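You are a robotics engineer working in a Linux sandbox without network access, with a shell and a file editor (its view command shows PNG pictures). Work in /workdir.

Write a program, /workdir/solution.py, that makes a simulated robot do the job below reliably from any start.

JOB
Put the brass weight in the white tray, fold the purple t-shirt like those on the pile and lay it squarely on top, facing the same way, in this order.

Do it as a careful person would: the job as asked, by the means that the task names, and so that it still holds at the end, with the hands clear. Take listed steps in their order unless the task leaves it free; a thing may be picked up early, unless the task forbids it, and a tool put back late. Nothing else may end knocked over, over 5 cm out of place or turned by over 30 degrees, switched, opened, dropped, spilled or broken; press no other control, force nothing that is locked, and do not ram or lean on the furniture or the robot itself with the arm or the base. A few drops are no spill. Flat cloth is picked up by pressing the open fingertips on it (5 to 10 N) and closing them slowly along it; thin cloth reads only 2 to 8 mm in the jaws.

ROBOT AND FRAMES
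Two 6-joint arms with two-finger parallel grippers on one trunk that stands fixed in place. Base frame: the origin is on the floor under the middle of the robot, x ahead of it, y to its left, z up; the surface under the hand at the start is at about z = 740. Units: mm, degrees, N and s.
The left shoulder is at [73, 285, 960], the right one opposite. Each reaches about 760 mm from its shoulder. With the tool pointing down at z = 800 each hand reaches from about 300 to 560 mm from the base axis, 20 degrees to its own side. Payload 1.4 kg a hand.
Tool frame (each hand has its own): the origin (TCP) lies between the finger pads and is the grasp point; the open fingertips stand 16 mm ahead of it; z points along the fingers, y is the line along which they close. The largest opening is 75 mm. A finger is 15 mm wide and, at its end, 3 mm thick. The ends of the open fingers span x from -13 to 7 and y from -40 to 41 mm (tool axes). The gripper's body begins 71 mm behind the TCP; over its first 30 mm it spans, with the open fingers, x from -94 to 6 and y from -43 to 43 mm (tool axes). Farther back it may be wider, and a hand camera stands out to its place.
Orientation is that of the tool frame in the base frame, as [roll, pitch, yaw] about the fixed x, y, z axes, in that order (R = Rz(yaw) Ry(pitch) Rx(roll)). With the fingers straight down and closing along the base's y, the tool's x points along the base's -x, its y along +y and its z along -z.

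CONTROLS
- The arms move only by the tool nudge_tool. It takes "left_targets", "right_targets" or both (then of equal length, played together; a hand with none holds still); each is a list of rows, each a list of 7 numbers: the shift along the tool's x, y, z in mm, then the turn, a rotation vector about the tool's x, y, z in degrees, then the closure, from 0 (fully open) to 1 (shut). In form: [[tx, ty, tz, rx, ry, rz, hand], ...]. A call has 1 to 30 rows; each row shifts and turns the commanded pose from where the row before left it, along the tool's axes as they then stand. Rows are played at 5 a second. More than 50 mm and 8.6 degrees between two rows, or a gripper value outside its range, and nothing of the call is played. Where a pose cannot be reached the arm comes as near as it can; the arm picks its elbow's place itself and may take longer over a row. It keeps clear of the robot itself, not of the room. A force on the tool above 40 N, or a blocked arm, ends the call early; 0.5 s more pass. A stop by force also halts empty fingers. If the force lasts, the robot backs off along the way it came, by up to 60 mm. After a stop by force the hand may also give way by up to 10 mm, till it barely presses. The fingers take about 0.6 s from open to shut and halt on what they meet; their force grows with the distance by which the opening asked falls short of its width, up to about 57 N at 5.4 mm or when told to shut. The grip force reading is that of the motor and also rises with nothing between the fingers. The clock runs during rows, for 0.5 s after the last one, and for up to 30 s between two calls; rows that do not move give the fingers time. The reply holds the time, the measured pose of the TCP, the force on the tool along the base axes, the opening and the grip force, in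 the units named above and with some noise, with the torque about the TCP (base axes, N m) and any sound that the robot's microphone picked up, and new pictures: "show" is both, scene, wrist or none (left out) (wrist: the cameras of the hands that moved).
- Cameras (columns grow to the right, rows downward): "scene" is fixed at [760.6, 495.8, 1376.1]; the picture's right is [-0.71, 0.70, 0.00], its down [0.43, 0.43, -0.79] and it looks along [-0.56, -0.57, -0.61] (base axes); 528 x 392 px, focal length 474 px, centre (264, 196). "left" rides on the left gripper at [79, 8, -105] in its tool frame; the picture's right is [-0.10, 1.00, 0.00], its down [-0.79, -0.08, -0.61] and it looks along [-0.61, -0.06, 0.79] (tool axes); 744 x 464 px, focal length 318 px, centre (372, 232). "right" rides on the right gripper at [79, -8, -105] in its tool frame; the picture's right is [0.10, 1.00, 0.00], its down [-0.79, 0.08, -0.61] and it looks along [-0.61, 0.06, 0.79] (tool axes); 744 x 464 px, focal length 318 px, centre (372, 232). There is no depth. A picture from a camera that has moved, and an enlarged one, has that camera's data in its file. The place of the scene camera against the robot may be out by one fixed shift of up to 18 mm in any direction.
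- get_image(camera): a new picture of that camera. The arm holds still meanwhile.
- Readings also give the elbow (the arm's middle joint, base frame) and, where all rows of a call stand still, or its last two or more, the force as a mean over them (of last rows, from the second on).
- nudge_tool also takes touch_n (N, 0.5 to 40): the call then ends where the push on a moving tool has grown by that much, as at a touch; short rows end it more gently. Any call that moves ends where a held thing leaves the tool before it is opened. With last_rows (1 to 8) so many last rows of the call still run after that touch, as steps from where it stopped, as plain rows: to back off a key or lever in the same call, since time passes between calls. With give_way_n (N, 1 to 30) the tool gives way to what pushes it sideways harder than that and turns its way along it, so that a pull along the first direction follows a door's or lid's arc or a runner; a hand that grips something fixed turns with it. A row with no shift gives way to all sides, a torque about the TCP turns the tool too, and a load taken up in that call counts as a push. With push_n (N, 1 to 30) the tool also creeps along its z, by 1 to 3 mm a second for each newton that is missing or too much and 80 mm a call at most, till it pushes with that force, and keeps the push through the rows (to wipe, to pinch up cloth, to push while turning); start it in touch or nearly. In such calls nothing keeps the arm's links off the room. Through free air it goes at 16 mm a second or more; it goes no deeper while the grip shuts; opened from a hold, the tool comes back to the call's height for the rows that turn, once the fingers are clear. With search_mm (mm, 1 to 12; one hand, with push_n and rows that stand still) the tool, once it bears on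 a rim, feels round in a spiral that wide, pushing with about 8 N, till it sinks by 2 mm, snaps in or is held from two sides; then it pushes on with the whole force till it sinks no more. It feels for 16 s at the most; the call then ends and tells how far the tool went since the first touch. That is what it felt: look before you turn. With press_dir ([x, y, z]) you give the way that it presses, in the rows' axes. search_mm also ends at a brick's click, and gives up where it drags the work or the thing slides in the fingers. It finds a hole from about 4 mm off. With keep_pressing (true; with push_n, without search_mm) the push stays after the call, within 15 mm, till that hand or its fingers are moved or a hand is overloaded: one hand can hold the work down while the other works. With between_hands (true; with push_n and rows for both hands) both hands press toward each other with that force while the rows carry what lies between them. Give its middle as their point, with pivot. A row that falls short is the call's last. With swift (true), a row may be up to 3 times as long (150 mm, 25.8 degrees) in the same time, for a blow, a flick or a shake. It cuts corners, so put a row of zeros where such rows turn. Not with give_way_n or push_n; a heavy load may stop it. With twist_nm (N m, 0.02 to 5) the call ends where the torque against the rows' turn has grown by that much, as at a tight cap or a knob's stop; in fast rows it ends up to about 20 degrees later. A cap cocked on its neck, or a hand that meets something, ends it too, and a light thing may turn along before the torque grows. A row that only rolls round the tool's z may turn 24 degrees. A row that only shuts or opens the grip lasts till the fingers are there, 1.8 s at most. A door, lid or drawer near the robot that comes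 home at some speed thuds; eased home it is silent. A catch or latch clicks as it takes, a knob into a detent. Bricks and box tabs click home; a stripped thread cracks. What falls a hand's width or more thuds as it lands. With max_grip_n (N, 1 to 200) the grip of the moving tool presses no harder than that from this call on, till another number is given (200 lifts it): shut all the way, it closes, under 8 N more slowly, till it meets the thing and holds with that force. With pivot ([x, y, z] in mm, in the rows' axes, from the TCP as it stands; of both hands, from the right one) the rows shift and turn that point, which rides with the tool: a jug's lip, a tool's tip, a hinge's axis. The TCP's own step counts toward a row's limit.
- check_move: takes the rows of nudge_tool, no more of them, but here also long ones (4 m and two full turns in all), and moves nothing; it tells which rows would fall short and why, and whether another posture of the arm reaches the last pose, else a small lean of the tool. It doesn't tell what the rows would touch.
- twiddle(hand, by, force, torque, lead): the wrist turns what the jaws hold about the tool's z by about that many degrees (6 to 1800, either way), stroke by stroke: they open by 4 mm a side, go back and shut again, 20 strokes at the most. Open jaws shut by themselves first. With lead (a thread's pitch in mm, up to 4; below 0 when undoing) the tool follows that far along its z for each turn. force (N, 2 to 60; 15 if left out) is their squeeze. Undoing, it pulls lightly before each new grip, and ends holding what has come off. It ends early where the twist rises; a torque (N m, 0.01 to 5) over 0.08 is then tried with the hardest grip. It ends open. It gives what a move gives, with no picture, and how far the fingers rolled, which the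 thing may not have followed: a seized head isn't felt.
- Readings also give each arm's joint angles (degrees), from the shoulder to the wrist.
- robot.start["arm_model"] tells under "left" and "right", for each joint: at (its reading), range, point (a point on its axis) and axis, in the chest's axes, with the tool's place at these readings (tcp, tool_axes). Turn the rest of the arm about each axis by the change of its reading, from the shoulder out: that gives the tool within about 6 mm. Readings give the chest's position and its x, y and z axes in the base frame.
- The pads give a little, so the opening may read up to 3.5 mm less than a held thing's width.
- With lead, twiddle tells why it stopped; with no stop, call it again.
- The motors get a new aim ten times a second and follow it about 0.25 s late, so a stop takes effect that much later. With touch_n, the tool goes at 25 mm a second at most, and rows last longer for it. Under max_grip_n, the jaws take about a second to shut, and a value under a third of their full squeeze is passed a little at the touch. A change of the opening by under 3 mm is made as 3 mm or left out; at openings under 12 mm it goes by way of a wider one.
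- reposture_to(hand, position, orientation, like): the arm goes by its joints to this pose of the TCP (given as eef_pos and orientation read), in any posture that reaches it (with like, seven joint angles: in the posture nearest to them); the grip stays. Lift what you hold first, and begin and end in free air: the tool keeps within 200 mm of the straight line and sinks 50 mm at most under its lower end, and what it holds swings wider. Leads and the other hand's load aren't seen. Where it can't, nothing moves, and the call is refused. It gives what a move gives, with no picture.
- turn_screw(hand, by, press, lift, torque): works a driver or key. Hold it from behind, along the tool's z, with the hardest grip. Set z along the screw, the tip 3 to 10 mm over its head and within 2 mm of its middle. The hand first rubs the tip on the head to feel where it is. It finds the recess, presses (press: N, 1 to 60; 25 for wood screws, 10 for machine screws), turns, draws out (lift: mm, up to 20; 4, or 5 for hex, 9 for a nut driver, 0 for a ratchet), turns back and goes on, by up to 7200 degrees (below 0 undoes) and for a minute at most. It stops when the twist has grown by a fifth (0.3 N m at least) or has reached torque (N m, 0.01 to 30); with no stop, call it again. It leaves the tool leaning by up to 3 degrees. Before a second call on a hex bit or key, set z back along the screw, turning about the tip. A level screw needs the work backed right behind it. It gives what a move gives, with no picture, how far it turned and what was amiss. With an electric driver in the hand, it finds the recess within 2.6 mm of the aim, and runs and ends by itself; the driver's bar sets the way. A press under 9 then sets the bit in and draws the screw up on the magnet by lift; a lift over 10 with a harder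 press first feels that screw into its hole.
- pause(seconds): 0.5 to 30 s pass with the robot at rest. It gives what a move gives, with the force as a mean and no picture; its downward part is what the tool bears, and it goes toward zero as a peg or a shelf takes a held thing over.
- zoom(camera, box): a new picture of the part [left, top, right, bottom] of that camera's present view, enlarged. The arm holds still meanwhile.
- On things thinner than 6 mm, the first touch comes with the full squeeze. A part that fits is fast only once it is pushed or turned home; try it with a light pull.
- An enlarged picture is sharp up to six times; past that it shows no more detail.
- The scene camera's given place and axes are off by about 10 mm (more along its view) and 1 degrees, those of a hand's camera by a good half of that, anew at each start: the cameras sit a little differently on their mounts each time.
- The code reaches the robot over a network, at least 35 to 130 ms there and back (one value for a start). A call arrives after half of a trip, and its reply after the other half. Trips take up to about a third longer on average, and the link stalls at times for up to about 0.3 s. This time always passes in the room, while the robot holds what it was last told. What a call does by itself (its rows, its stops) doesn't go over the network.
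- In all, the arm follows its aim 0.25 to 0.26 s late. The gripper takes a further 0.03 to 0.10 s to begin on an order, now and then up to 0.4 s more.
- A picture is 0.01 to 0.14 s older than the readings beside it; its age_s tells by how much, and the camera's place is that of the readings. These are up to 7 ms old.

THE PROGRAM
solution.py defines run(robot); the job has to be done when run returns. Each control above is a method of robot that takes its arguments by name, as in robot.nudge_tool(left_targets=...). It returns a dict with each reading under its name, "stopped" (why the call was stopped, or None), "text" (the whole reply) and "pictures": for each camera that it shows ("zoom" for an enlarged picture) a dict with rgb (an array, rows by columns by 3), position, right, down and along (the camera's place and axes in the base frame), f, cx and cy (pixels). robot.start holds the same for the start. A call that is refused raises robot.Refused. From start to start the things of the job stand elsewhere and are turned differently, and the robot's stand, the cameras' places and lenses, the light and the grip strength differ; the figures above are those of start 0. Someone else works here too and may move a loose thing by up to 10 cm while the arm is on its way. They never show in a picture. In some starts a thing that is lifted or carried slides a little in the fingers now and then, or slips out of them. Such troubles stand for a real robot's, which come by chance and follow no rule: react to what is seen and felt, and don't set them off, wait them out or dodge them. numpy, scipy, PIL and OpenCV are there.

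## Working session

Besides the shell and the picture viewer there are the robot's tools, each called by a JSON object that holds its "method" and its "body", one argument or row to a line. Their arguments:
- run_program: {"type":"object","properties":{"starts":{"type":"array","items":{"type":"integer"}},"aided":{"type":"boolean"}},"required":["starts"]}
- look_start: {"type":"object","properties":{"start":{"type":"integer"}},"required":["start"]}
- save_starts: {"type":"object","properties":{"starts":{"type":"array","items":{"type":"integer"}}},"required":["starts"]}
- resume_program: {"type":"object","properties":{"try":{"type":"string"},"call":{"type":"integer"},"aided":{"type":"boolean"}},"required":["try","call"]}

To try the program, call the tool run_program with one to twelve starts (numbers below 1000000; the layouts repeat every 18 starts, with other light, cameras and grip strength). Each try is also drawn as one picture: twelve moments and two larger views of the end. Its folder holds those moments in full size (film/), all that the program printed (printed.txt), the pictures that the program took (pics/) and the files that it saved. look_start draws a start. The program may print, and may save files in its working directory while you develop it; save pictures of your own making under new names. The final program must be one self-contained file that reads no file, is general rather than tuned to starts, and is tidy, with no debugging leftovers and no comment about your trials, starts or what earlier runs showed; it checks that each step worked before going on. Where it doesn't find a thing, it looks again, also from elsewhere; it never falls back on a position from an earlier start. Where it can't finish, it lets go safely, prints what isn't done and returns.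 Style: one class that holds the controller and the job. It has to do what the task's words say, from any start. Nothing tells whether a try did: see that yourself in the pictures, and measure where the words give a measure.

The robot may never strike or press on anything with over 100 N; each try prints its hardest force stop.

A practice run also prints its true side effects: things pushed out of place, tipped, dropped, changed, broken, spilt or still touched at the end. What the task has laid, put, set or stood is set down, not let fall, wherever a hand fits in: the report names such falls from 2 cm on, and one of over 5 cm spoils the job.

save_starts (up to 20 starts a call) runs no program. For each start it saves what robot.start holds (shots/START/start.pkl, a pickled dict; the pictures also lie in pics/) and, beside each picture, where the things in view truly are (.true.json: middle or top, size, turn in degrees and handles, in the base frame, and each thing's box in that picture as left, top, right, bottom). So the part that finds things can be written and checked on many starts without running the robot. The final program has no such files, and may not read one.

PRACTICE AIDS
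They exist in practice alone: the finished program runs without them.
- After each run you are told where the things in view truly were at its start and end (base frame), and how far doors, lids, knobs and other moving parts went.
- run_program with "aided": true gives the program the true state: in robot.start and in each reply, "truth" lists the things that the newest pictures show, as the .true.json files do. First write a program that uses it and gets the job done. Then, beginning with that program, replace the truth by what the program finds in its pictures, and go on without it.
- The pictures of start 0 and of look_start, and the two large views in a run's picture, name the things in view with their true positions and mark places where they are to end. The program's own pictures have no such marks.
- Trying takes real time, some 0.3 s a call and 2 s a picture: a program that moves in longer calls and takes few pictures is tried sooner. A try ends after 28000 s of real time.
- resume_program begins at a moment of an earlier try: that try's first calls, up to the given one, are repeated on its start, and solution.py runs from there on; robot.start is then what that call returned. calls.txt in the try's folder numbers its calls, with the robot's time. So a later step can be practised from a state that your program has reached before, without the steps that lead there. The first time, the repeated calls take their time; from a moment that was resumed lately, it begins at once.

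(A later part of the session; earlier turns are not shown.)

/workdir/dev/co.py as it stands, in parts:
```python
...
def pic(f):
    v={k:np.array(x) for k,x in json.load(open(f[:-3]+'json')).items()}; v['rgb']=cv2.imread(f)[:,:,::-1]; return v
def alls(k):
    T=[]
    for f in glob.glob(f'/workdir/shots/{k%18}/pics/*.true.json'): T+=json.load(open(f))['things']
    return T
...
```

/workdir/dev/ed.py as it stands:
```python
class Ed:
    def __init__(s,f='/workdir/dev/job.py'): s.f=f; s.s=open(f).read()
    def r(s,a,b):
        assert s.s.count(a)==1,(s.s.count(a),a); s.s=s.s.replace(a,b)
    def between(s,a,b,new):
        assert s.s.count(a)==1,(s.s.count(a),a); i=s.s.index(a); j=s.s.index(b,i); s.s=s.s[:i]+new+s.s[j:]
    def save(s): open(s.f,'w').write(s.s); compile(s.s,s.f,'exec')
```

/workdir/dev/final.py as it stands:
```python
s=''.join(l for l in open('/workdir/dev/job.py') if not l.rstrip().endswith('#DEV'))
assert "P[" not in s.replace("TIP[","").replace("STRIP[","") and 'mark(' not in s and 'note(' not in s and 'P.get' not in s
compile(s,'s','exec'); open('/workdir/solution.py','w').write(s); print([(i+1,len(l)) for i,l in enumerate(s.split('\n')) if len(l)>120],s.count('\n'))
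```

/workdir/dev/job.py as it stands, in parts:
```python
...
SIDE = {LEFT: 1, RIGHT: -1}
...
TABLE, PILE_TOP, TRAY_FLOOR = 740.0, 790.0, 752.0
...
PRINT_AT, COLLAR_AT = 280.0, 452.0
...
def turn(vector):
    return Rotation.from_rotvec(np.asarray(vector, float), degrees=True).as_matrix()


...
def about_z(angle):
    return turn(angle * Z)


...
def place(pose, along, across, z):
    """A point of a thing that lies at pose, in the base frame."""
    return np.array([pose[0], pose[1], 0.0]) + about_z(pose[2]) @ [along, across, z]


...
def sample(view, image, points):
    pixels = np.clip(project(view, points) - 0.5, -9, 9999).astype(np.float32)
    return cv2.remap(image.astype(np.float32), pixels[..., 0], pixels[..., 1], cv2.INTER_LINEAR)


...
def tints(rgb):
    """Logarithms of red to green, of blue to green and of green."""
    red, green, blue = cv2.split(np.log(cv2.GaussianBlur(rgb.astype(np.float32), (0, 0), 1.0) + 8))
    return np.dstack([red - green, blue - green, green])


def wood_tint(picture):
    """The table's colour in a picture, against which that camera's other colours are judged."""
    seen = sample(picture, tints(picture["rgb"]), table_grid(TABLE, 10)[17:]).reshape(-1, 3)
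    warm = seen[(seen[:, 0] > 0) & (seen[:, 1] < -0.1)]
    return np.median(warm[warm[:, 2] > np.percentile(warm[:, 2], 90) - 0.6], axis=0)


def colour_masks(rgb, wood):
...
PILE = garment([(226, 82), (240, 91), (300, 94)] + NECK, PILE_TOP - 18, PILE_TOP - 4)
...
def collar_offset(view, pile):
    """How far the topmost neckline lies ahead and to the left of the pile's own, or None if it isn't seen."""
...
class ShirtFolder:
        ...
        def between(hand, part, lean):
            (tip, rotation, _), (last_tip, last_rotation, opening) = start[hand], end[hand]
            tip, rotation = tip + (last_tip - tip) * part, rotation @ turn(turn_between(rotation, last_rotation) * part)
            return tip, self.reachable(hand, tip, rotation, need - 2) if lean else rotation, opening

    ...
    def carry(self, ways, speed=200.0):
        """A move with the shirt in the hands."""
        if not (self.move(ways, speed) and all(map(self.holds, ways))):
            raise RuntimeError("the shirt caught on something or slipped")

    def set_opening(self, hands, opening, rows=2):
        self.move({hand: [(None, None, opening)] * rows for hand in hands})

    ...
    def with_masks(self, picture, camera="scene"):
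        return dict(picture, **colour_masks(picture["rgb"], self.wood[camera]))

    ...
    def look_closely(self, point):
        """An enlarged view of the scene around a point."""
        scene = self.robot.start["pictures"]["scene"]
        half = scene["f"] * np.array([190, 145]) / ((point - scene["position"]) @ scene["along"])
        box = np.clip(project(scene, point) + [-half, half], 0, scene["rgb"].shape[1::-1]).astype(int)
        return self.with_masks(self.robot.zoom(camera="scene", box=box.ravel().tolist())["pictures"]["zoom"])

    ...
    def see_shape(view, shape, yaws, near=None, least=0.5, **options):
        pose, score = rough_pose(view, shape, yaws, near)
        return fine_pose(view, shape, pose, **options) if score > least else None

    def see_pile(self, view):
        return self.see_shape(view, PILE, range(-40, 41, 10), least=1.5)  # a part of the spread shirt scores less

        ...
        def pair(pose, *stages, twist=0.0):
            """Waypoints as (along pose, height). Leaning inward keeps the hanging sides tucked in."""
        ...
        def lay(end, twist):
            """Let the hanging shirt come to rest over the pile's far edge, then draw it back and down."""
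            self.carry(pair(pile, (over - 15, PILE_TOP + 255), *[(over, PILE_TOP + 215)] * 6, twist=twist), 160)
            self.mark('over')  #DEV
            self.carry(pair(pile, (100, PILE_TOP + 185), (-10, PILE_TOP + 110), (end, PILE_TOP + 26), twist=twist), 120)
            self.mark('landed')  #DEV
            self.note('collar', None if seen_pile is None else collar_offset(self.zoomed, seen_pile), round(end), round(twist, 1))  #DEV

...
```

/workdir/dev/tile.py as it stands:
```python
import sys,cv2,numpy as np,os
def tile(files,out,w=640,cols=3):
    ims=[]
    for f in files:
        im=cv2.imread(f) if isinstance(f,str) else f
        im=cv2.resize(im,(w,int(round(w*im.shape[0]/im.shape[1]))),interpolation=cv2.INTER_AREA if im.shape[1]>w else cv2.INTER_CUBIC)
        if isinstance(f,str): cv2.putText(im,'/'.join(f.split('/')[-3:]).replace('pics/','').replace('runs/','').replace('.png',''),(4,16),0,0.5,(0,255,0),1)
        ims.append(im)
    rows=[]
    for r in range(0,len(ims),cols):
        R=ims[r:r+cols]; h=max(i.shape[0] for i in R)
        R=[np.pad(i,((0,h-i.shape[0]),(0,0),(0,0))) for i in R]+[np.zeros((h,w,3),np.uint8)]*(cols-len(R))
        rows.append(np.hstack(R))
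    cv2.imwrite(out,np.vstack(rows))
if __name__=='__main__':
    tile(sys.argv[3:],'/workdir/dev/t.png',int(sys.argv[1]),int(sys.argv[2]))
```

View /workdir/dev/t.png

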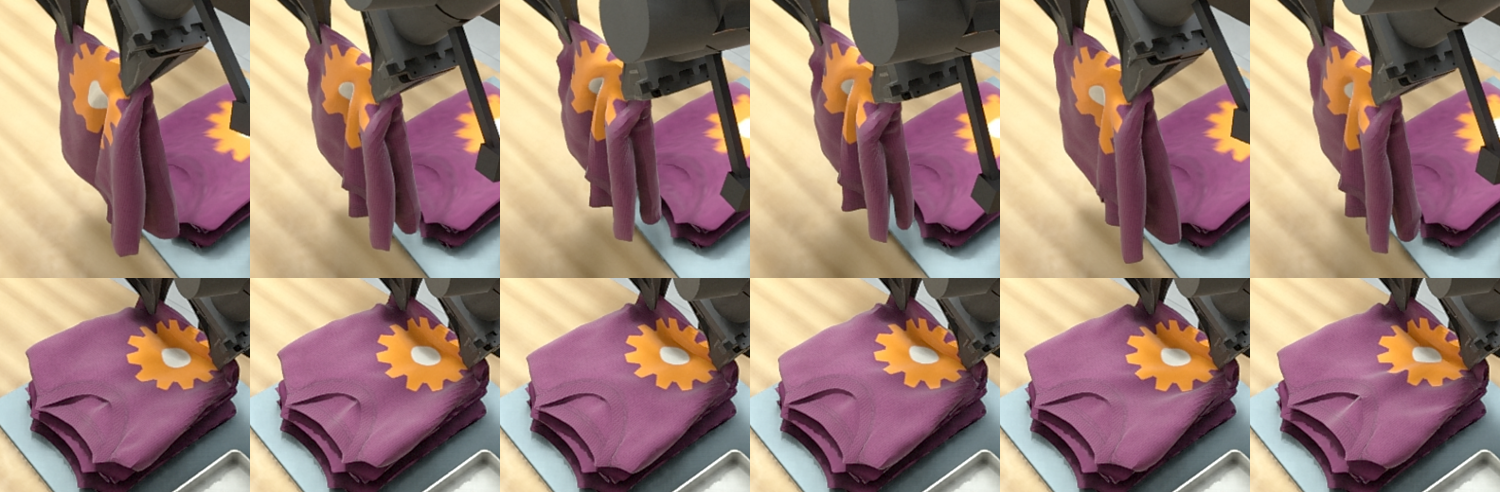

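```bash
cd /workdir; python dev/final.py; cat > dev/cw.py <<'E'
import sys; sys.argv=sys.argv[:1]; sys.path.insert(0,'/workdir/dev')
from co import *
def cw(view,pile):
    light = tints(view["rgb"])[..., 2]; arc = np.radians(np.linspace(-88, 88, 40))
    offsets = np.mgrid[-40:33:2, -52:53:2, :1].reshape(3, -1).T
    middles = place(pile, COLLAR_AT, 0, PILE_TOP) + offsets[:, None] @ about_z(pile[2]).T; out=[]
    for w in (31,38,45,52):
      best=(-9,)
      for depth, twist in product((54, 61, 68), (-6, 0, 6)):
        turns = turn(np.outer(pile[2] + twist + np.degrees(offsets[:, 1] / 220), -Z))
        band,shadow=[middles + np.c_[-(depth + by) * np.cos(arc), (w + by) * np.sin(arc),14 * np.cos(arc)] @ turns for by in (2,-2)]
        c=(sample(view,view['purple'],band).mean(1)>.6)*np.clip(sample(view,light,band)-sample(view,light,shadow),-.1,.25).mean(1)
        best=max(best,(c.max(),*(offsets[c.argmax(),:2]+4)))
      out.append(best)
    o=np.array(out); return f"{(o[:,0]*1000).astype(int)} r={o[:2,0].max()/max(o[2:,0].max(),.01):.2f} {o[o[:,0].argmax(),1:].astype(int)}"
for run in ('028','031','032','033','034','035','036'):
  for d in sorted(glob.glob(f'/workdir/runs/{run}_start*')):
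    k=int(d.split('start')[-1]); z=sorted(glob.glob(d+'/pics/*zoom.png')); d0=d if run<'034' else '/workdir/runs/033_start3040'; sc=sorted(glob.glob(d0+'/pics/*scene.png'))
    if run>='034': z=z[-(4 if run=='034' else 12):][1::2]
    wood=wood_tint(pic(sc[0])); v=pic(sc[-1]); v.update(colour_masks(v['rgb'],wood))
    o=max([o for o in alls(k) if 'folded' in o['name']],key=lambda o:o['centre'][2]); pp=np.array([*o['centre'][:2],o['yaw']+90]); pp[:2]=place(pp,-340,0,0)[:2]
    sp=ShirtFolder.see_shape(v,PILE,[pp[2]],pp)
    for f in z:
        zz=pic(f); zz.update(colour_masks(zz['rgb'],wood)); print(k if run<'034' else run,cw(zz,sp))
E
python dev/cw.py | tr -s ' '
```

```text
[] 1100
2016 [106 105 125 124] r=0.85 [-16 4]
2017 [111 131 186 138] r=0.70 [-24 4]
2018 [108 126 169 128] r=0.75 [-2 22]
2019 [132 147 208 171] r=0.71 [-22 18]
2020 [126 141 203 208] r=0.68 [ 4 -14]
2021 [145 146 167 237] r=0.62 [-8 6]
2022 [129 148 177 151] r=0.83 [-24 18]
2023 [0 0 0 0] r=-0.00 [-36 -48]
2024 [125 167 220 144] r=0.76 [-16 -4]
2025 [127 149 158 123] r=0.94 [-4 12]
2026 [141 157 198 149] r=0.79 [-8 24]
2027 [168 134 157 138] r=1.07 [-2 -8]
3018 [140 158 214 144] r=0.74 [-10 16]
3019 [129 133 167 137] r=0.80 [-22 6]
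3020 [117 90 90 130] r=0.91 [-18 -10]
3021 [119 141 189 142] r=0.75 [-12 -6]
3022 [142 158 158 138] r=1.00 [-8 14]
3023 [135 125 127 137] r=0.99 [ 2 -6]
3024 [137 158 216 154] r=0.73 [-6 -2]
3026 [127 118 136 193] r=0.66 [-2 6]
3027 [128 141 191 143] r=0.74 [-12 -12]
3028 [145 135 113 118] r=1.23 [ 12 -34]
3029 [143 153 212 142] r=0.72 [ 0 16]
3030 [117 120 205 176] r=0.59 [-16 -2]
3031 [119 131 173 153] r=0.76 [-2 24]
3032 [141 164 202 141] r=0.81 [-6 14]
3033 [149 154 154 160] r=0.96 [4 6]
3034 [149 139 125 130] r=1.15 [ -8 -14]
3035 [53 58 48 34] r=1.19 [ 6 12]
3042 [127 148 195 143] r=0.76 [-12 6]
3043 [127 142 208 165] r=0.68 [-14 26]
3045 [121 116 176 170] r=0.69 [-16 16]
3046 [173 182 202 136] r=0.90 [ 0 -14]
3047 [106 102 111 124] r=0.86 [ 6 -6]
3036 [143 145 223 149] r=0.65 [-4 4]
3037 [148 152 168 142] r=0.91 [-8 8]
3038 [132 131 139 140] r=0.95 [ 2 16]
3039 [116 129 191 204] r=0.63 [10 -8]
3040 [185 151 107 102] r=1.73 [-6 8]
3041 [113 118 187 169] r=0.63 [-18 10]
3049 [52 68 12 0] r=5.59 [-30 56]
3051 [ 96 105 167 175] r=0.60 [ 8 -6]
3053 [133 153 220 136] r=0.70 [-4 -2]
3061 [128 119 155 129] r=0.83 [-18 10]
3063 [124 138 145 131] r=0.95 [6 8]
3065 [138 139 167 150] r=0.84 [-12 2]
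034 [137 180 153 127] r=1.18 [-14 8]
034 [130 130 156 152] r=0.83 [-10 10]
035 [174 189 152 130] r=1.25 [-12 6]
035 [181 164 146 125] r=1.23 [-24 4]
035 [132 130 151 155] r=0.85 [-12 18]
035 [109 118 138 151] r=0.79 [-12 16]
035 [136 128 136 153] r=0.89 [ 0 12]
035 [119 121 151 142] r=0.80 [-8 14]
036 [124 120 158 151] r=0.79 [-14 12]
036 [122 149 175 149] r=0.85 [-14 8]
036 [124 134 149 133] r=0.90 [-14 10]
036 [125 135 155 135] r=0.87 [-16 6]
036 [134 133 145 135] r=0.92 [-14 10]
036 [114 123 154 124] r=0.80 [-4 12]
```

```bash
cd /workdir/dev; python - <<'E'
from ed import Ed
e=Ed()
e.between('def collar_offset(view, pile):','class ShirtFolder:','''def fit_neckline(view, pile, half_width):
    """The contrast of the topmost neckline of that width, and how far it lies ahead and to the left of the pile's."""
    light = tints(view["rgb"])[..., 2]
    angles = np.radians(np.linspace(-88, 88, 40))
    arc = np.c_[-np.cos(angles), np.sin(angles), np.cos(angles)]
    offsets = np.mgrid[-40:33:2, -52:53:2, :1].reshape(3, -1).T
    middles = place(pile, COLLAR_AT, 0, PILE_TOP) + offsets[:, None] @ about_z(pile[2]).T
    best = (-np.inf,)
    for depth, twist in product((54, 61, 68), (-6, 0, 6)):
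        turns = turn(np.outer(pile[2] + twist + np.degrees(offsets[:, 1] / 220), -Z))
        band, shadow = (middles + arc * [depth + by, half_width + by, 14] @ turns for by in (2, -2))
        on_cloth = sample(view, view["purple"], band).mean(1) > 0.6
        contrast = on_cloth * np.clip(sample(view, light, band) - sample(view, light, shadow), -0.1, 0.25).mean(1)
        best = max(best, (contrast.max(), *offsets[contrast.argmax(), :2]))
    return best[0], np.add(best[1:], [4.0, 3.0])


''')
e.r('''    def lay_on_pile(self, strip):
''','''    def judge_landing(self, seen_pile):
        """How far the collar is seen to lie ahead and to the left of its place, and whether a pleat narrows it."""
        if seen_pile is None:
            return np.zeros(2), False
        view = self.look_closely(place(seen_pile, 370, 0, PILE_TOP))
        contrasts, offsets = zip(*(fit_neckline(view, seen_pile, half_width) for half_width in (31, 38, 45, 52)))
        pleated = max(contrasts[:2]) > max(0.16, 1.05 * max(contrasts[2:]))
        return offsets[-1] * (contrasts[-1] > 0.08 and not pleated), pleated

    def lay_on_pile(self, strip):
''')
e.r('''        def pair(pose, *stages, twist=0.0):''','''        def pair(pose, *stages, twist=0.0, inward=20.0):''')
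e.r('''turn(-SIDE[hand] * 20 * (z > PILE_TOP + 60) * X)''','''turn(-SIDE[hand] * inward * (z > PILE_TOP + 60) * X)''')
e.between('''        def lay(end, twist):''','''        self.set_opening(HANDS, 30, 1)
        back =''','''        def lay(end, **hold):
            """Let the hanging shirt come to rest over the pile's far edge, then draw it back and down."""
            self.carry(pair(pile, (over - 15, PILE_TOP + 255), *[(over, PILE_TOP + 215)] * 6, **hold), 160)
            self.carry(pair(pile, (100, PILE_TOP + 185), (-10, PILE_TOP + 110), (end, PILE_TOP + 26), **hold), 120)

        self.carry(pair(middle, (0, TABLE + 120), (0, TABLE + 296)), 150)
        end, twist = -104, -1
        lay(end, twist=twist)
        for allowed in (17, 20, 23):
            (ahead, left), pleated = self.judge_landing(seen_pile)
            if not pleated and abs(left) < allowed and abs(ahead) < allowed + 4:
                break
            twist, inward = twist - np.clip(left / 5, -3, 5), 0 if pleated else 20
            self.carry(pair(pile, (-10, PILE_TOP + 115), (90, PILE_TOP + 200), inward=inward), 120)
            lay(end - np.clip(ahead / 3, -5, 10), twist=twist, inward=inward)
''')
e.save()
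E
cd ..; python dev/final.py; cp dev/job.py dev/job_v37.py; cat > dev/jl.py <<'E'
import sys,time; runs=sys.argv[1:]; sys.argv=sys.argv[:1]; sys.path.insert(0,'/workdir/dev')
from co import *
for run in runs:
  for d in sorted(glob.glob(f'/workdir/runs/{run}_start*')):
    k=int(d.split('start')[-1]); z=sorted(glob.glob(d+'/pics/*zoom.png')); sc=sorted(glob.glob(d+'/pics/*scene.png'))
    s=ShirtFolder.__new__(ShirtFolder); s.wood=dict(scene=wood_tint(pic(sc[0])))
    o=max([o for o in alls(k) if 'folded' in o['name']],key=lambda o:o['centre'][2]); pp=np.array([*o['centre'][:2],o['yaw']+90]); pp[:2]=place(pp,-340,0,0)[:2]
    sp=s.see_shape(s.with_masks(pic(sc[-1])),PILE,[pp[2]],pp)
    if sp is None: sp=s.see_pile(s.with_masks(pic(sc[0])))
    out=[]
    for f in z:
        s.look_closely=lambda p:s.with_masks(pic(f)); t=time.time(); a,b=s.judge_landing(sp); out.append((*a.astype(int).tolist(),'PLEAT'*bool(b)))
    print(k,out,end='; ')
print(time.time()-t)
E
python dev/jl.py 033
```

```text
[] 1111
3036 [(10, 5, '')]; 3037 [(6, 11, '')]; 3038 [(2, 15, '')]; 3039 [(10, -9, '')]; 3040 [(0, 0, 'PLEAT')]; 3041 [(-2, 7, '')]; 3049 [(0, 0, '')]; 3051 [(8, -7, '')]; 3053 [(-12, -9, '')]; 3061 [(-4, 15, '')]; 3063 [(-4, 13, '')]; 3065 [(2, 5, '')]; 0.8273181915283203
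```

{"method": "run_program", "body": {
  "starts": [3066,3068,3070,3071,3072,3074,3076,3078,3079,3080,3082,3083]
}}

```text
start 3066: the program ran to its end; ended at 139 s after 101 calls; force stops 0; side effects: none; picture: runs/037_start3066/film.png
truly, at the start (base frame, mm): brass weight middle [300.0, -155.0, 757.0], turned 108.0 degrees; white tray top [461.0, 235.0, 752.0], turned 93.0 degrees; purple t-shirt middle [479.0, -355.0, 742.0], its own corners (two of the hem, then the upper outer ends) [[248.0, -188.0, 742.0], [248.0, -521.0, 742.0], [594.0, -607.0, 743.0], [594.0, -103.0, 743.0]], the middle of its top edge [682.0, -355.0, 742.0], 100% lying open; folded purple t-shirt middle [464.0, 62.0, 779.0], turned -86.0 degrees; folded purple t-shirt middle [477.0, 69.0, 758.0], turned -89.0 degrees; shirt pile board middle [459.0, 117.0, 744.0], turned -87.0 degrees; white tray middle [461.0, 235.0, 759.0], turned -87.0 degrees
truly, at the end (base frame, mm): brass weight middle [467.0, 232.0, 769.0], turned 159.0 degrees; white tray top [461.0, 235.0, 752.0], turned 93.0 degrees; purple t-shirt middle [445.0, 62.0, 806.0], its own corners (two of the hem, then the upper outer ends) [[510.0, 83.0, 802.0], [512.0, 49.0, 805.0], [509.0, 95.0, 808.0], [503.0, 1.0, 814.0]], the middle of its top edge [556.0, 78.0, 791.0], 27% lying open; white tray middle [461.0, 235.0, 759.0], turned -87.0 degrees; shirt pile board middle [459.0, 117.0, 744.0], turned -87.0 degrees; folded purple t-shirt middle [464.0, 62.0, 779.0], turned -86.0 degrees; folded purple t-shirt middle [477.0, 69.0, 758.0], turned -89.0 degrees
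The job is done.

start 3068: the program ran to its end; ended at 114 s after 82 calls; force stops 0; side effects: none; picture: runs/037_start3068/film.png
truly, at the start (base frame, mm): brass weight middle [363.0, -15.0, 757.0], turned 79.0 degrees; white tray top [461.0, 330.0, 752.0], turned 83.0 degrees; purple t-shirt middle [479.0, -255.0, 742.0], its own corners (two of the hem, then the upper outer ends) [[248.0, -88.0, 742.0], [248.0, -421.0, 742.0], [594.0, -507.0, 743.0], [594.0, -2.0, 743.0]], the middle of its top edge [682.0, -255.0, 742.0], 100% lying open; folded purple t-shirt middle [435.0, 159.0, 779.0], turned -96.0 degrees; folded purple t-shirt middle [445.0, 156.0, 758.0], turned -98.0 degrees; shirt pile board middle [438.0, 213.0, 744.0], turned -97.0 degrees; white tray middle [461.0, 330.0, 759.0], turned -97.0 degrees
truly, at the end (base frame, mm): brass weight middle [472.0, 333.0, 769.0], turned 131.0 degrees; white tray top [461.0, 330.0, 752.0], turned 83.0 degrees; purple t-shirt middle [410.0, 160.0, 805.0], its own corners (two of the hem, then the upper outer ends) [[499.0, 165.0, 800.0], [472.0, 114.0, 809.0], [459.0, 114.0, 799.0], [457.0, 106.0, 817.0]], the middle of its top edge [523.0, 160.0, 791.0], 27% lying open; white tray middle [461.0, 330.0, 759.0], turned -97.0 degrees; shirt pile board middle [438.0, 213.0, 744.0], turned -97.0 degrees; folded purple t-shirt middle [435.0, 159.0, 779.0], turned -96.0 degrees; folded purple t-shirt middle [445.0, 156.0, 758.0], turned -98.0 degrees
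The job is done.

start 3070: the program ran to its end; ended at 109 s after 84 calls; force stops 0; side effects: none; picture: runs/037_start3070/film.png
truly, at the start (base frame, mm): brass weight middle [356.0, -101.0, 757.0], turned 79.0 degrees; white tray top [451.0, 268.0, 752.0], turned 83.0 degrees; purple t-shirt middle [529.0, -305.0, 742.0], its own corners (two of the hem, then the upper outer ends) [[298.0, -138.0, 742.0], [298.0, -471.0, 742.0], [644.0, -557.0, 743.0], [644.0, -53.0, 743.0]], the middle of its top edge [732.0, -305.0, 742.0], 100% lying open; folded purple t-shirt middle [424.0, 98.0, 779.0], turned -96.0 degrees; folded purple t-shirt middle [434.0, 95.0, 758.0], turned -99.0 degrees; shirt pile board middle [428.0, 152.0, 744.0], turned -97.0 degrees; white tray middle [451.0, 268.0, 759.0], turned -97.0 degrees
truly, at the end (base frame, mm): brass weight middle [461.0, 269.0, 769.0], turned 128.0 degrees; white tray top [451.0, 268.0, 752.0], turned 83.0 degrees; purple t-shirt middle [408.0, 100.0, 806.0], its own corners (two of the hem, then the upper outer ends) [[471.0, 105.0, 802.0], [493.0, 64.0, 800.0], [456.0, 69.0, 810.0], [487.0, 55.0, 818.0]], the middle of its top edge [516.0, 84.0, 791.0], 27% lying open; white tray middle [451.0, 268.0, 759.0], turned -97.0 degrees; shirt pile board middle [428.0, 152.0, 744.0], turned -97.0 degrees; folded purple t-shirt middle [424.0, 98.0, 779.0], turned -96.0 degrees; folded purple t-shirt middle [434.0, 95.0, 758.0], turned -99.0 degrees
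The job is done.

start 3071: the program ran to its end; ended at 120 s after 84 calls; force stops 0; side effects: none; picture: runs/037_start3071/film.png
truly, at the start (base frame, mm): brass weight middle [460.0, -69.0, 757.0], turned 61.0 degrees; white tray top [530.0, 293.0, 752.0], turned 88.0 degrees; purple t-shirt middle [579.0, -305.0, 742.0], its own corners (two of the hem, then the upper outer ends) [[348.0, -138.0, 742.0], [348.0, -471.0, 742.0], [694.0, -557.0, 743.0], [694.0, -53.0, 743.0]], the middle of its top edge [782.0, -305.0, 742.0], 100% lying open; folded purple t-shirt middle [517.0, 121.0, 779.0], turned -91.0 degrees; folded purple t-shirt middle [527.0, 123.0, 758.0], turned -94.0 degrees; shirt pile board middle [517.0, 176.0, 744.0], turned -92.0 degrees; white tray middle [530.0, 293.0, 759.0], turned -92.0 degrees
truly, at the end (base frame, mm): brass weight middle [538.0, 296.0, 769.0], turned 103.0 degrees; white tray top [530.0, 293.0, 752.0], turned 88.0 degrees; purple t-shirt middle [500.0, 127.0, 806.0], its own corners (two of the hem, then the upper outer ends) [[572.0, 145.0, 805.0], [585.0, 101.0, 798.0], [560.0, 102.0, 809.0], [553.0, 72.0, 815.0]], the middle of its top edge [612.0, 117.0, 791.0], 27% lying open; white tray middle [530.0, 293.0, 759.0], turned -92.0 degrees; shirt pile board middle [517.0, 176.0, 744.0], turned -92.0 degrees; folded purple t-shirt middle [517.0, 121.0, 779.0], turned -91.0 degrees; folded purple t-shirt middle [527.0, 123.0, 758.0], turned -94.0 degrees
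The job is done.

start 3072: the program ran to its end; ended at 112 s after 82 calls; force stops 0; side effects: none; picture: runs/037_start3072/film.png
truly, at the start (base frame, mm): brass weight middle [353.0, -55.0, 757.0], turned 84.0 degrees; white tray top [479.0, 350.0, 752.0], turned 102.0 degrees; purple t-shirt middle [529.0, -255.0, 742.0], its own corners (two of the hem, then the upper outer ends) [[298.0, -88.0, 742.0], [298.0, -421.0, 742.0], [644.0, -507.0, 743.0], [644.0, -3.0, 743.0]], the middle of its top edge [732.0, -255.0, 742.0], 100% lying open; folded purple t-shirt middle [509.0, 180.0, 779.0], turned -77.0 degrees; folded purple t-shirt middle [519.0, 192.0, 758.0], turned -80.0 degrees; shirt pile board middle [495.0, 233.0, 744.0], turned -78.0 degrees; white tray middle [479.0, 350.0, 759.0], turned -78.0 degrees
truly, at the end (base frame, mm): brass weight middle [484.0, 351.0, 769.0], turned 143.0 degrees; white tray top [479.0, 350.0, 752.0], turned 102.0 degrees; purple t-shirt middle [492.0, 177.0, 804.0], its own corners (two of the hem, then the upper outer ends) [[579.0, 246.0, 794.0], [590.0, 155.0, 798.0], [557.0, 176.0, 797.0], [543.0, 127.0, 815.0]], the middle of its top edge [596.0, 210.0, 791.0], 27% lying open; white tray middle [479.0, 350.0, 759.0], turned -78.0 degrees; shirt pile board middle [495.0, 233.0, 744.0], turned -78.0 degrees; folded purple t-shirt middle [509.0, 180.0, 779.0], turned -77.0 degrees; folded purple t-shirt middle [519.0, 192.0, 758.0], turned -80.0 degrees
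The job is done.

start 3074: the program ran to its end; ended at 138 s after 98 calls; force stops 0; side effects: none; picture: runs/037_start3074/film.png
truly, at the start (base frame, mm): brass weight middle [244.0, -25.0, 757.0], turned 96.0 degrees; white tray top [434.0, 233.0, 752.0], turned 98.0 degrees; purple t-shirt middle [479.0, -355.0, 742.0], its own corners (two of the hem, then the upper outer ends) [[248.0, -188.0, 742.0], [248.0, -521.0, 742.0], [594.0, -607.0, 743.0], [594.0, -103.0, 743.0]], the middle of its top edge [682.0, -355.0, 742.0], 100% lying open; folded purple t-shirt middle [453.0, 62.0, 779.0], turned -81.0 degrees; folded purple t-shirt middle [464.0, 73.0, 758.0], turned -83.0 degrees; shirt pile board middle [442.0, 115.0, 744.0], turned -82.0 degrees; white tray middle [434.0, 233.0, 759.0], turned -82.0 degrees
truly, at the end (base frame, mm): brass weight middle [438.0, 233.0, 769.0], turned 144.0 degrees; white tray top [434.0, 233.0, 752.0], turned 98.0 degrees; purple t-shirt middle [436.0, 60.0, 804.0], its own corners (two of the hem, then the upper outer ends) [[508.0, 73.0, 802.0], [501.0, 54.0, 794.0], [487.0, 78.0, 796.0], [517.0, 51.0, 798.0]], the middle of its top edge [554.0, 67.0, 791.0], 29% lying open; white tray middle [434.0, 233.0, 759.0], turned -82.0 degrees; shirt pile board middle [442.0, 115.0, 744.0], turned -82.0 degrees; folded purple t-shirt middle [453.0, 62.0, 779.0], turned -81.0 degrees; folded purple t-shirt middle [464.0, 73.0, 758.0], turned -83.0 degrees
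The job is done.

start 3076: the program ran to its end; ended at 165 s after 105 calls; force stops 0; side effects: none; picture: runs/037_start3076/film.png
truly, at the start (base frame, mm): brass weight middle [306.0, -137.0, 757.0], turned 93.0 degrees; white tray top [413.0, 226.0, 752.0], turned 80.0 degrees; purple t-shirt middle [479.0, -355.0, 742.0], its own corners (two of the hem, then the upper outer ends) [[248.0, -188.0, 742.0], [248.0, -521.0, 742.0], [594.0, -607.0, 743.0], [594.0, -103.0, 743.0]], the middle of its top edge [682.0, -355.0, 742.0], 100% lying open; folded purple t-shirt middle [377.0, 57.0, 779.0], turned -99.0 degrees; folded purple t-shirt middle [387.0, 53.0, 758.0], turned -101.0 degrees; shirt pile board middle [384.0, 111.0, 744.0], turned -100.0 degrees; white tray middle [413.0, 226.0, 759.0], turned -100.0 degrees
truly, at the end (base frame, mm): brass weight middle [426.0, 226.0, 769.0], turned 138.0 degrees; white tray top [413.0, 226.0, 752.0], turned 80.0 degrees; purple t-shirt middle [357.0, 50.0, 804.0], its own corners (two of the hem, then the upper outer ends) [[424.0, 39.0, 798.0], [426.0, 7.0, 799.0], [418.0, 25.0, 795.0], [403.0, -19.0, 812.0]], the middle of its top edge [473.0, 36.0, 791.0], 27% lying open; white tray middle [413.0, 226.0, 759.0], turned -100.0 degrees; shirt pile board middle [384.0, 111.0, 744.0], turned -100.0 degrees; folded purple t-shirt middle [378.0, 57.0, 779.0], turned -99.0 degrees; folded purple t-shirt middle [388.0, 53.0, 758.0], turned -101.0 degrees
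The job is done.

start 3078: the program ran to its end; ended at 123 s after 99 calls; force stops 0; side effects: none; picture: runs/037_start3078/film.png
truly, at the start (base frame, mm): brass weight middle [332.0, -154.0, 757.0], turned 71.0 degrees; white tray top [392.0, 241.0, 752.0], turned 90.0 degrees; purple t-shirt middle [479.0, -355.0, 742.0], its own corners (two of the hem, then the upper outer ends) [[248.0, -188.0, 742.0], [248.0, -521.0, 742.0], [594.0, -607.0, 743.0], [594.0, -103.0, 743.0]], the middle of its top edge [682.0, -355.0, 742.0], 100% lying open; folded purple t-shirt middle [388.0, 68.0, 779.0], turned -88.0 degrees; folded purple t-shirt middle [398.0, 73.0, 758.0], turned -91.0 degrees; shirt pile board middle [384.0, 123.0, 744.0], turned -90.0 degrees; white tray middle [392.0, 241.0, 759.0], turned -90.0 degrees
truly, at the end (base frame, mm): brass weight middle [398.0, 241.0, 769.0], turned 114.0 degrees; white tray top [392.0, 241.0, 752.0], turned 90.0 degrees; purple t-shirt middle [366.0, 73.0, 804.0], its own corners (two of the hem, then the upper outer ends) [[446.0, 103.0, 794.0], [450.0, 57.0, 803.0], [421.0, 83.0, 795.0], [417.0, 11.0, 815.0]], the middle of its top edge [478.0, 82.0, 791.0], 27% lying open; white tray middle [392.0, 241.0, 759.0], turned -90.0 degrees; shirt pile board middle [384.0, 123.0, 744.0], turned -90.0 degrees; folded purple t-shirt middle [390.0, 71.0, 779.0], turned -89.0 degrees; folded purple t-shirt middle [400.0, 74.0, 758.0], turned -92.0 degrees
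The job is done.

start 3079: the program ran to its end; ended at 122 s after 85 calls; force stops 0; side effects: none; picture: runs/037_start3079/film.png
truly, at the start (base frame, mm): brass weight middle [311.0, -43.0, 757.0], turned 118.0 degrees; white tray top [374.0, 333.0, 752.0], turned 102.0 degrees; purple t-shirt middle [429.0, -255.0, 742.0], its own corners (two of the hem, then the upper outer ends) [[198.0, -88.0, 742.0], [198.0, -421.0, 742.0], [544.0, -507.0, 743.0], [544.0, -3.0, 743.0]], the middle of its top edge [632.0, -255.0, 742.0], 100% lying open; folded purple t-shirt middle [403.0, 163.0, 779.0], turned -77.0 degrees; folded purple t-shirt middle [414.0, 176.0, 758.0], turned -80.0 degrees; shirt pile board middle [389.0, 216.0, 744.0], turned -78.0 degrees; white tray middle [374.0, 333.0, 759.0], turned -78.0 degrees
truly, at the end (base frame, mm): brass weight middle [378.0, 332.0, 769.0], turned 176.0 degrees; white tray top [374.0, 333.0, 752.0], turned 102.0 degrees; purple t-shirt middle [379.0, 164.0, 805.0], its own corners (two of the hem, then the upper outer ends) [[461.0, 237.0, 794.0], [442.0, 142.0, 799.0], [427.0, 168.0, 803.0], [446.0, 125.0, 810.0]], the middle of its top edge [490.0, 186.0, 791.0], 29% lying open; white tray middle [374.0, 333.0, 759.0], turned -78.0 degrees; shirt pile board middle [389.0, 216.0, 744.0], turned -78.0 degrees; folded purple t-shirt middle [403.0, 163.0, 779.0], turned -77.0 degrees; folded purple t-shirt middle [414.0, 176.0, 758.0], turned -80.0 degrees
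The job is done.

start 3080: the program ran to its end; ended at 122 s after 87 calls; force stops 0; side effects: none; picture: runs/037_start3080/film.png
truly, at the start (base frame, mm): brass weight middle [299.0, -107.0, 757.0], turned 85.0 degrees; white tray top [378.0, 251.0, 752.0], turned 90.0 degrees; purple t-shirt middle [479.0, -305.0, 742.0], its own corners (two of the hem, then the upper outer ends) [[248.0, -138.0, 742.0], [248.0, -471.0, 742.0], [594.0, -557.0, 743.0], [594.0, -53.0, 743.0]], the middle of its top edge [682.0, -305.0, 742.0], 100% lying open; folded purple t-shirt middle [373.0, 79.0, 779.0], turned -88.0 degrees; folded purple t-shirt middle [383.0, 83.0, 758.0], turned -91.0 degrees; shirt pile board middle [370.0, 133.0, 744.0], turned -90.0 degrees; white tray middle [378.0, 251.0, 759.0], turned -90.0 degrees
truly, at the end (base frame, mm): brass weight middle [386.0, 251.0, 769.0], turned 138.0 degrees; white tray top [378.0, 251.0, 752.0], turned 90.0 degrees; purple t-shirt middle [354.0, 81.0, 805.0], its own corners (two of the hem, then the upper outer ends) [[437.0, 104.0, 799.0], [443.0, 64.0, 803.0], [415.0, 95.0, 801.0], [413.0, 22.0, 813.0]], the middle of its top edge [463.0, 88.0, 791.0], 26% lying open; white tray middle [378.0, 251.0, 759.0], turned -90.0 degrees; shirt pile board middle [370.0, 133.0, 744.0], turned -90.0 degrees; folded purple t-shirt middle [376.0, 83.0, 779.0], turned -89.0 degrees; folded purple t-shirt middle [385.0, 85.0, 758.0], turned -91.0 degrees
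The job is done.

start 3082: the program ran to its end; ended at 134 s after 104 calls; force stops 0; side effects: none; picture: runs/037_start3082/film.png
truly, at the start (base frame, mm): brass weight middle [471.0, -148.0, 757.0], turned 90.0 degrees; white tray top [526.0, 241.0, 752.0], turned 83.0 degrees; purple t-shirt middle [579.0, -355.0, 742.0], its own corners (two of the hem, then the upper outer ends) [[348.0, -188.0, 742.0], [348.0, -521.0, 742.0], [694.0, -607.0, 743.0], [694.0, -103.0, 743.0]], the middle of its top edge [782.0, -355.0, 742.0], 100% lying open; folded purple t-shirt middle [499.0, 71.0, 779.0], turned -96.0 degrees; folded purple t-shirt middle [509.0, 68.0, 758.0], turned -99.0 degrees; shirt pile board middle [503.0, 125.0, 744.0], turned -97.0 degrees; white tray middle [526.0, 241.0, 759.0], turned -97.0 degrees
truly, at the end (base frame, mm): brass weight middle [551.0, 240.0, 769.0], turned 131.0 degrees; white tray top [526.0, 241.0, 752.0], turned 83.0 degrees; purple t-shirt middle [485.0, 73.0, 805.0], its own corners (two of the hem, then the upper outer ends) [[551.0, 83.0, 808.0], [563.0, 26.0, 794.0], [536.0, 92.0, 807.0], [544.0, 20.0, 813.0]], the middle of its top edge [592.0, 72.0, 791.0], 26% lying open; white tray middle [526.0, 241.0, 759.0], turned -97.0 degrees; shirt pile board middle [503.0, 125.0, 744.0], turned -97.0 degrees; folded purple t-shirt middle [499.0, 71.0, 779.0], turned -96.0 degrees; folded purple t-shirt middle [509.0, 68.0, 758.0], turned -99.0 degrees
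The job is done.

start 3083: the program ran to its end; ended at 138 s after 98 calls; force stops 0; side effects: none; picture: runs/037_start3083/film.png
truly, at the start (base frame, mm): brass weight middle [386.0, -4.0, 757.0], turned 71.0 degrees; white tray top [494.0, 400.0, 752.0], turned 86.0 degrees; purple t-shirt middle [579.0, -205.0, 742.0], its own corners (two of the hem, then the upper outer ends) [[348.0, -38.0, 742.0], [348.0, -371.0, 742.0], [694.0, -457.0, 743.0], [694.0, 48.0, 743.0]], the middle of its top edge [782.0, -205.0, 742.0], 100% lying open; folded purple t-shirt middle [476.0, 228.0, 779.0], turned -93.0 degrees; folded purple t-shirt middle [486.0, 228.0, 758.0], turned -96.0 degrees; shirt pile board middle [477.0, 283.0, 744.0], turned -94.0 degrees; white tray middle [494.0, 400.0, 759.0], turned -94.0 degrees
truly, at the end (base frame, mm): brass weight middle [500.0, 402.0, 769.0], turned 128.0 degrees; white tray top [494.0, 400.0, 752.0], turned 86.0 degrees; purple t-shirt middle [469.0, 221.0, 800.0], its own corners (two of the hem, then the upper outer ends) [[532.0, 271.0, 793.0], [503.0, 232.0, 804.0], [537.0, 179.0, 805.0], [542.0, 212.0, 795.0]], the middle of its top edge [608.0, 218.0, 797.0], 33% lying open; white tray middle [494.0, 400.0, 759.0], turned -94.0 degrees; shirt pile board middle [477.0, 283.0, 744.0], turned -94.0 degrees; folded purple t-shirt middle [473.0, 228.0, 779.0], turned -93.0 degrees; folded purple t-shirt middle [483.0, 228.0, 758.0], turned -96.0 degrees
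Not done: fold the shirt and lay it squarely on the pile.
```

```bash
cd /workdir; python dev/meas.py 037 340 4 | cut -d' ' -f1-20; python dev/jl.py 037; cp dev/t.png dev/t2.png; r=runs/037_start3083; ls $r/pics/*.png | tail -24 | xargs -n1 basename | tr '\n' ' '; tail -32 $r/calls.txt | grep -v get_im | tr '\n' ';'
```

```text
3066 L6 fit 0.8 left [97, 92, 93] right [-84, -83, -88, -93, -100] near [-111, -118, -113] far 110
3068 L8 fit 0.4 left [89, 89, 92] right [-95, -90, -86, -90, -86] near [-120, -124, -120] far 107
3070 L10 fit 0.4 left [85, 84, 85] right [-100, -98, -93, -86, -80] near [-120, -120, -109] far 134
3071 L11 fit 0.9 left [98, 97, 95] right [-81, -78, -77, -81, -82] near [-113, -115, -111] far 114
3072 L12 fit 0.3 left [91, 89, 93] right [-88, -85, -89, -90, -91] near [-116, -120, -115] far 117
3074 L14 fit 0.4 left [93, 91, 92] right [-80, -87, -91, -101, -104] near [-113, -124, -125] far 128
3076 L16 fit 0.4 left [83, 85, 87] right [-88, -93, -88, -97, -104] near [-116, -120, -114] far 116
3078 L0 fit 0.4 left [93, 93, 93] right [-81, -84, -84, -85, -86] near [-113, -123, -125] far 115
3079 L1 fit 0.4 left [95, 96, 100] right [-88, -86, -87, -90, -88] near [-116, -123, -121] far 106
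3080 L2 fit 0.4 left [87, 89, 90] right [-82, -83, -90, -87, -90] near [-116, -118, -117] far 106
3082 L4 fit 0.9 left [89, 88, 91] right [-85, -85, -89, -95, -93] near [-107, -113, -112] far 116
3083 L5 fit 0.8 left [96, 100, 101] right [-98, -96, -97, -106, -98] near [-109, -114, -103] far 144
3066 [(-6, 11, '')]; 3068 [(-18, 11, '')]; 3070 [(-10, -15, '')]; 3071 [(-14, 1, '')]; 3072 [(2, 9, '')]; 3074 [(0, 0, '')]; 3076 [(-18, -17, ''), (-28, -1, ''), (-22, 3, '')]; 3078 [(-16, 13, '')]; 3079 [(4, 5, '')]; 3080 [(-2, 9, '')]; 3082 [(2, 11, '')]; 3083 [(0, 0, 'PLEAT'), (16, -15, '')]; 1.0877819061279297
044_right.png 047_left.png 050_left.png 052_left.png 056_right.png 059_right.png 061_right.png 063_right.png 066_right.png 069_right.png 082_right.png 084_left.png 087_left.png 088_right.png 090_left.png 091_right.png 094_left.png 095_right.png 097_left.png 098_right.png 101_scene.png 106_zoom.png 111_zoom.png 116_left.png 67 81.9 s nudge_tool;68 82.9 s nudge_tool;70 84.2 s nudge_tool;72 87.9 s nudge_tool;75 90.8 s nudge_tool;78 94.1 s nudge_tool;81 97.4 s nudge_tool;84 107.6 s nudge_tool;86 110.7 s nudge_tool;87 115.2 s nudge_tool;88 118.9 s nudge_tool;89 119.0 s zoom;90 122.8 s nudge_tool;91 125.4 s nudge_tool;92 129.0 s nudge_tool;93 129.1 s zoom;94 130.8 s nudge_tool;95 132.0 s nudge_tool;96 136.4 s nudge_tool;98 138.2 s nudge_tool;
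```

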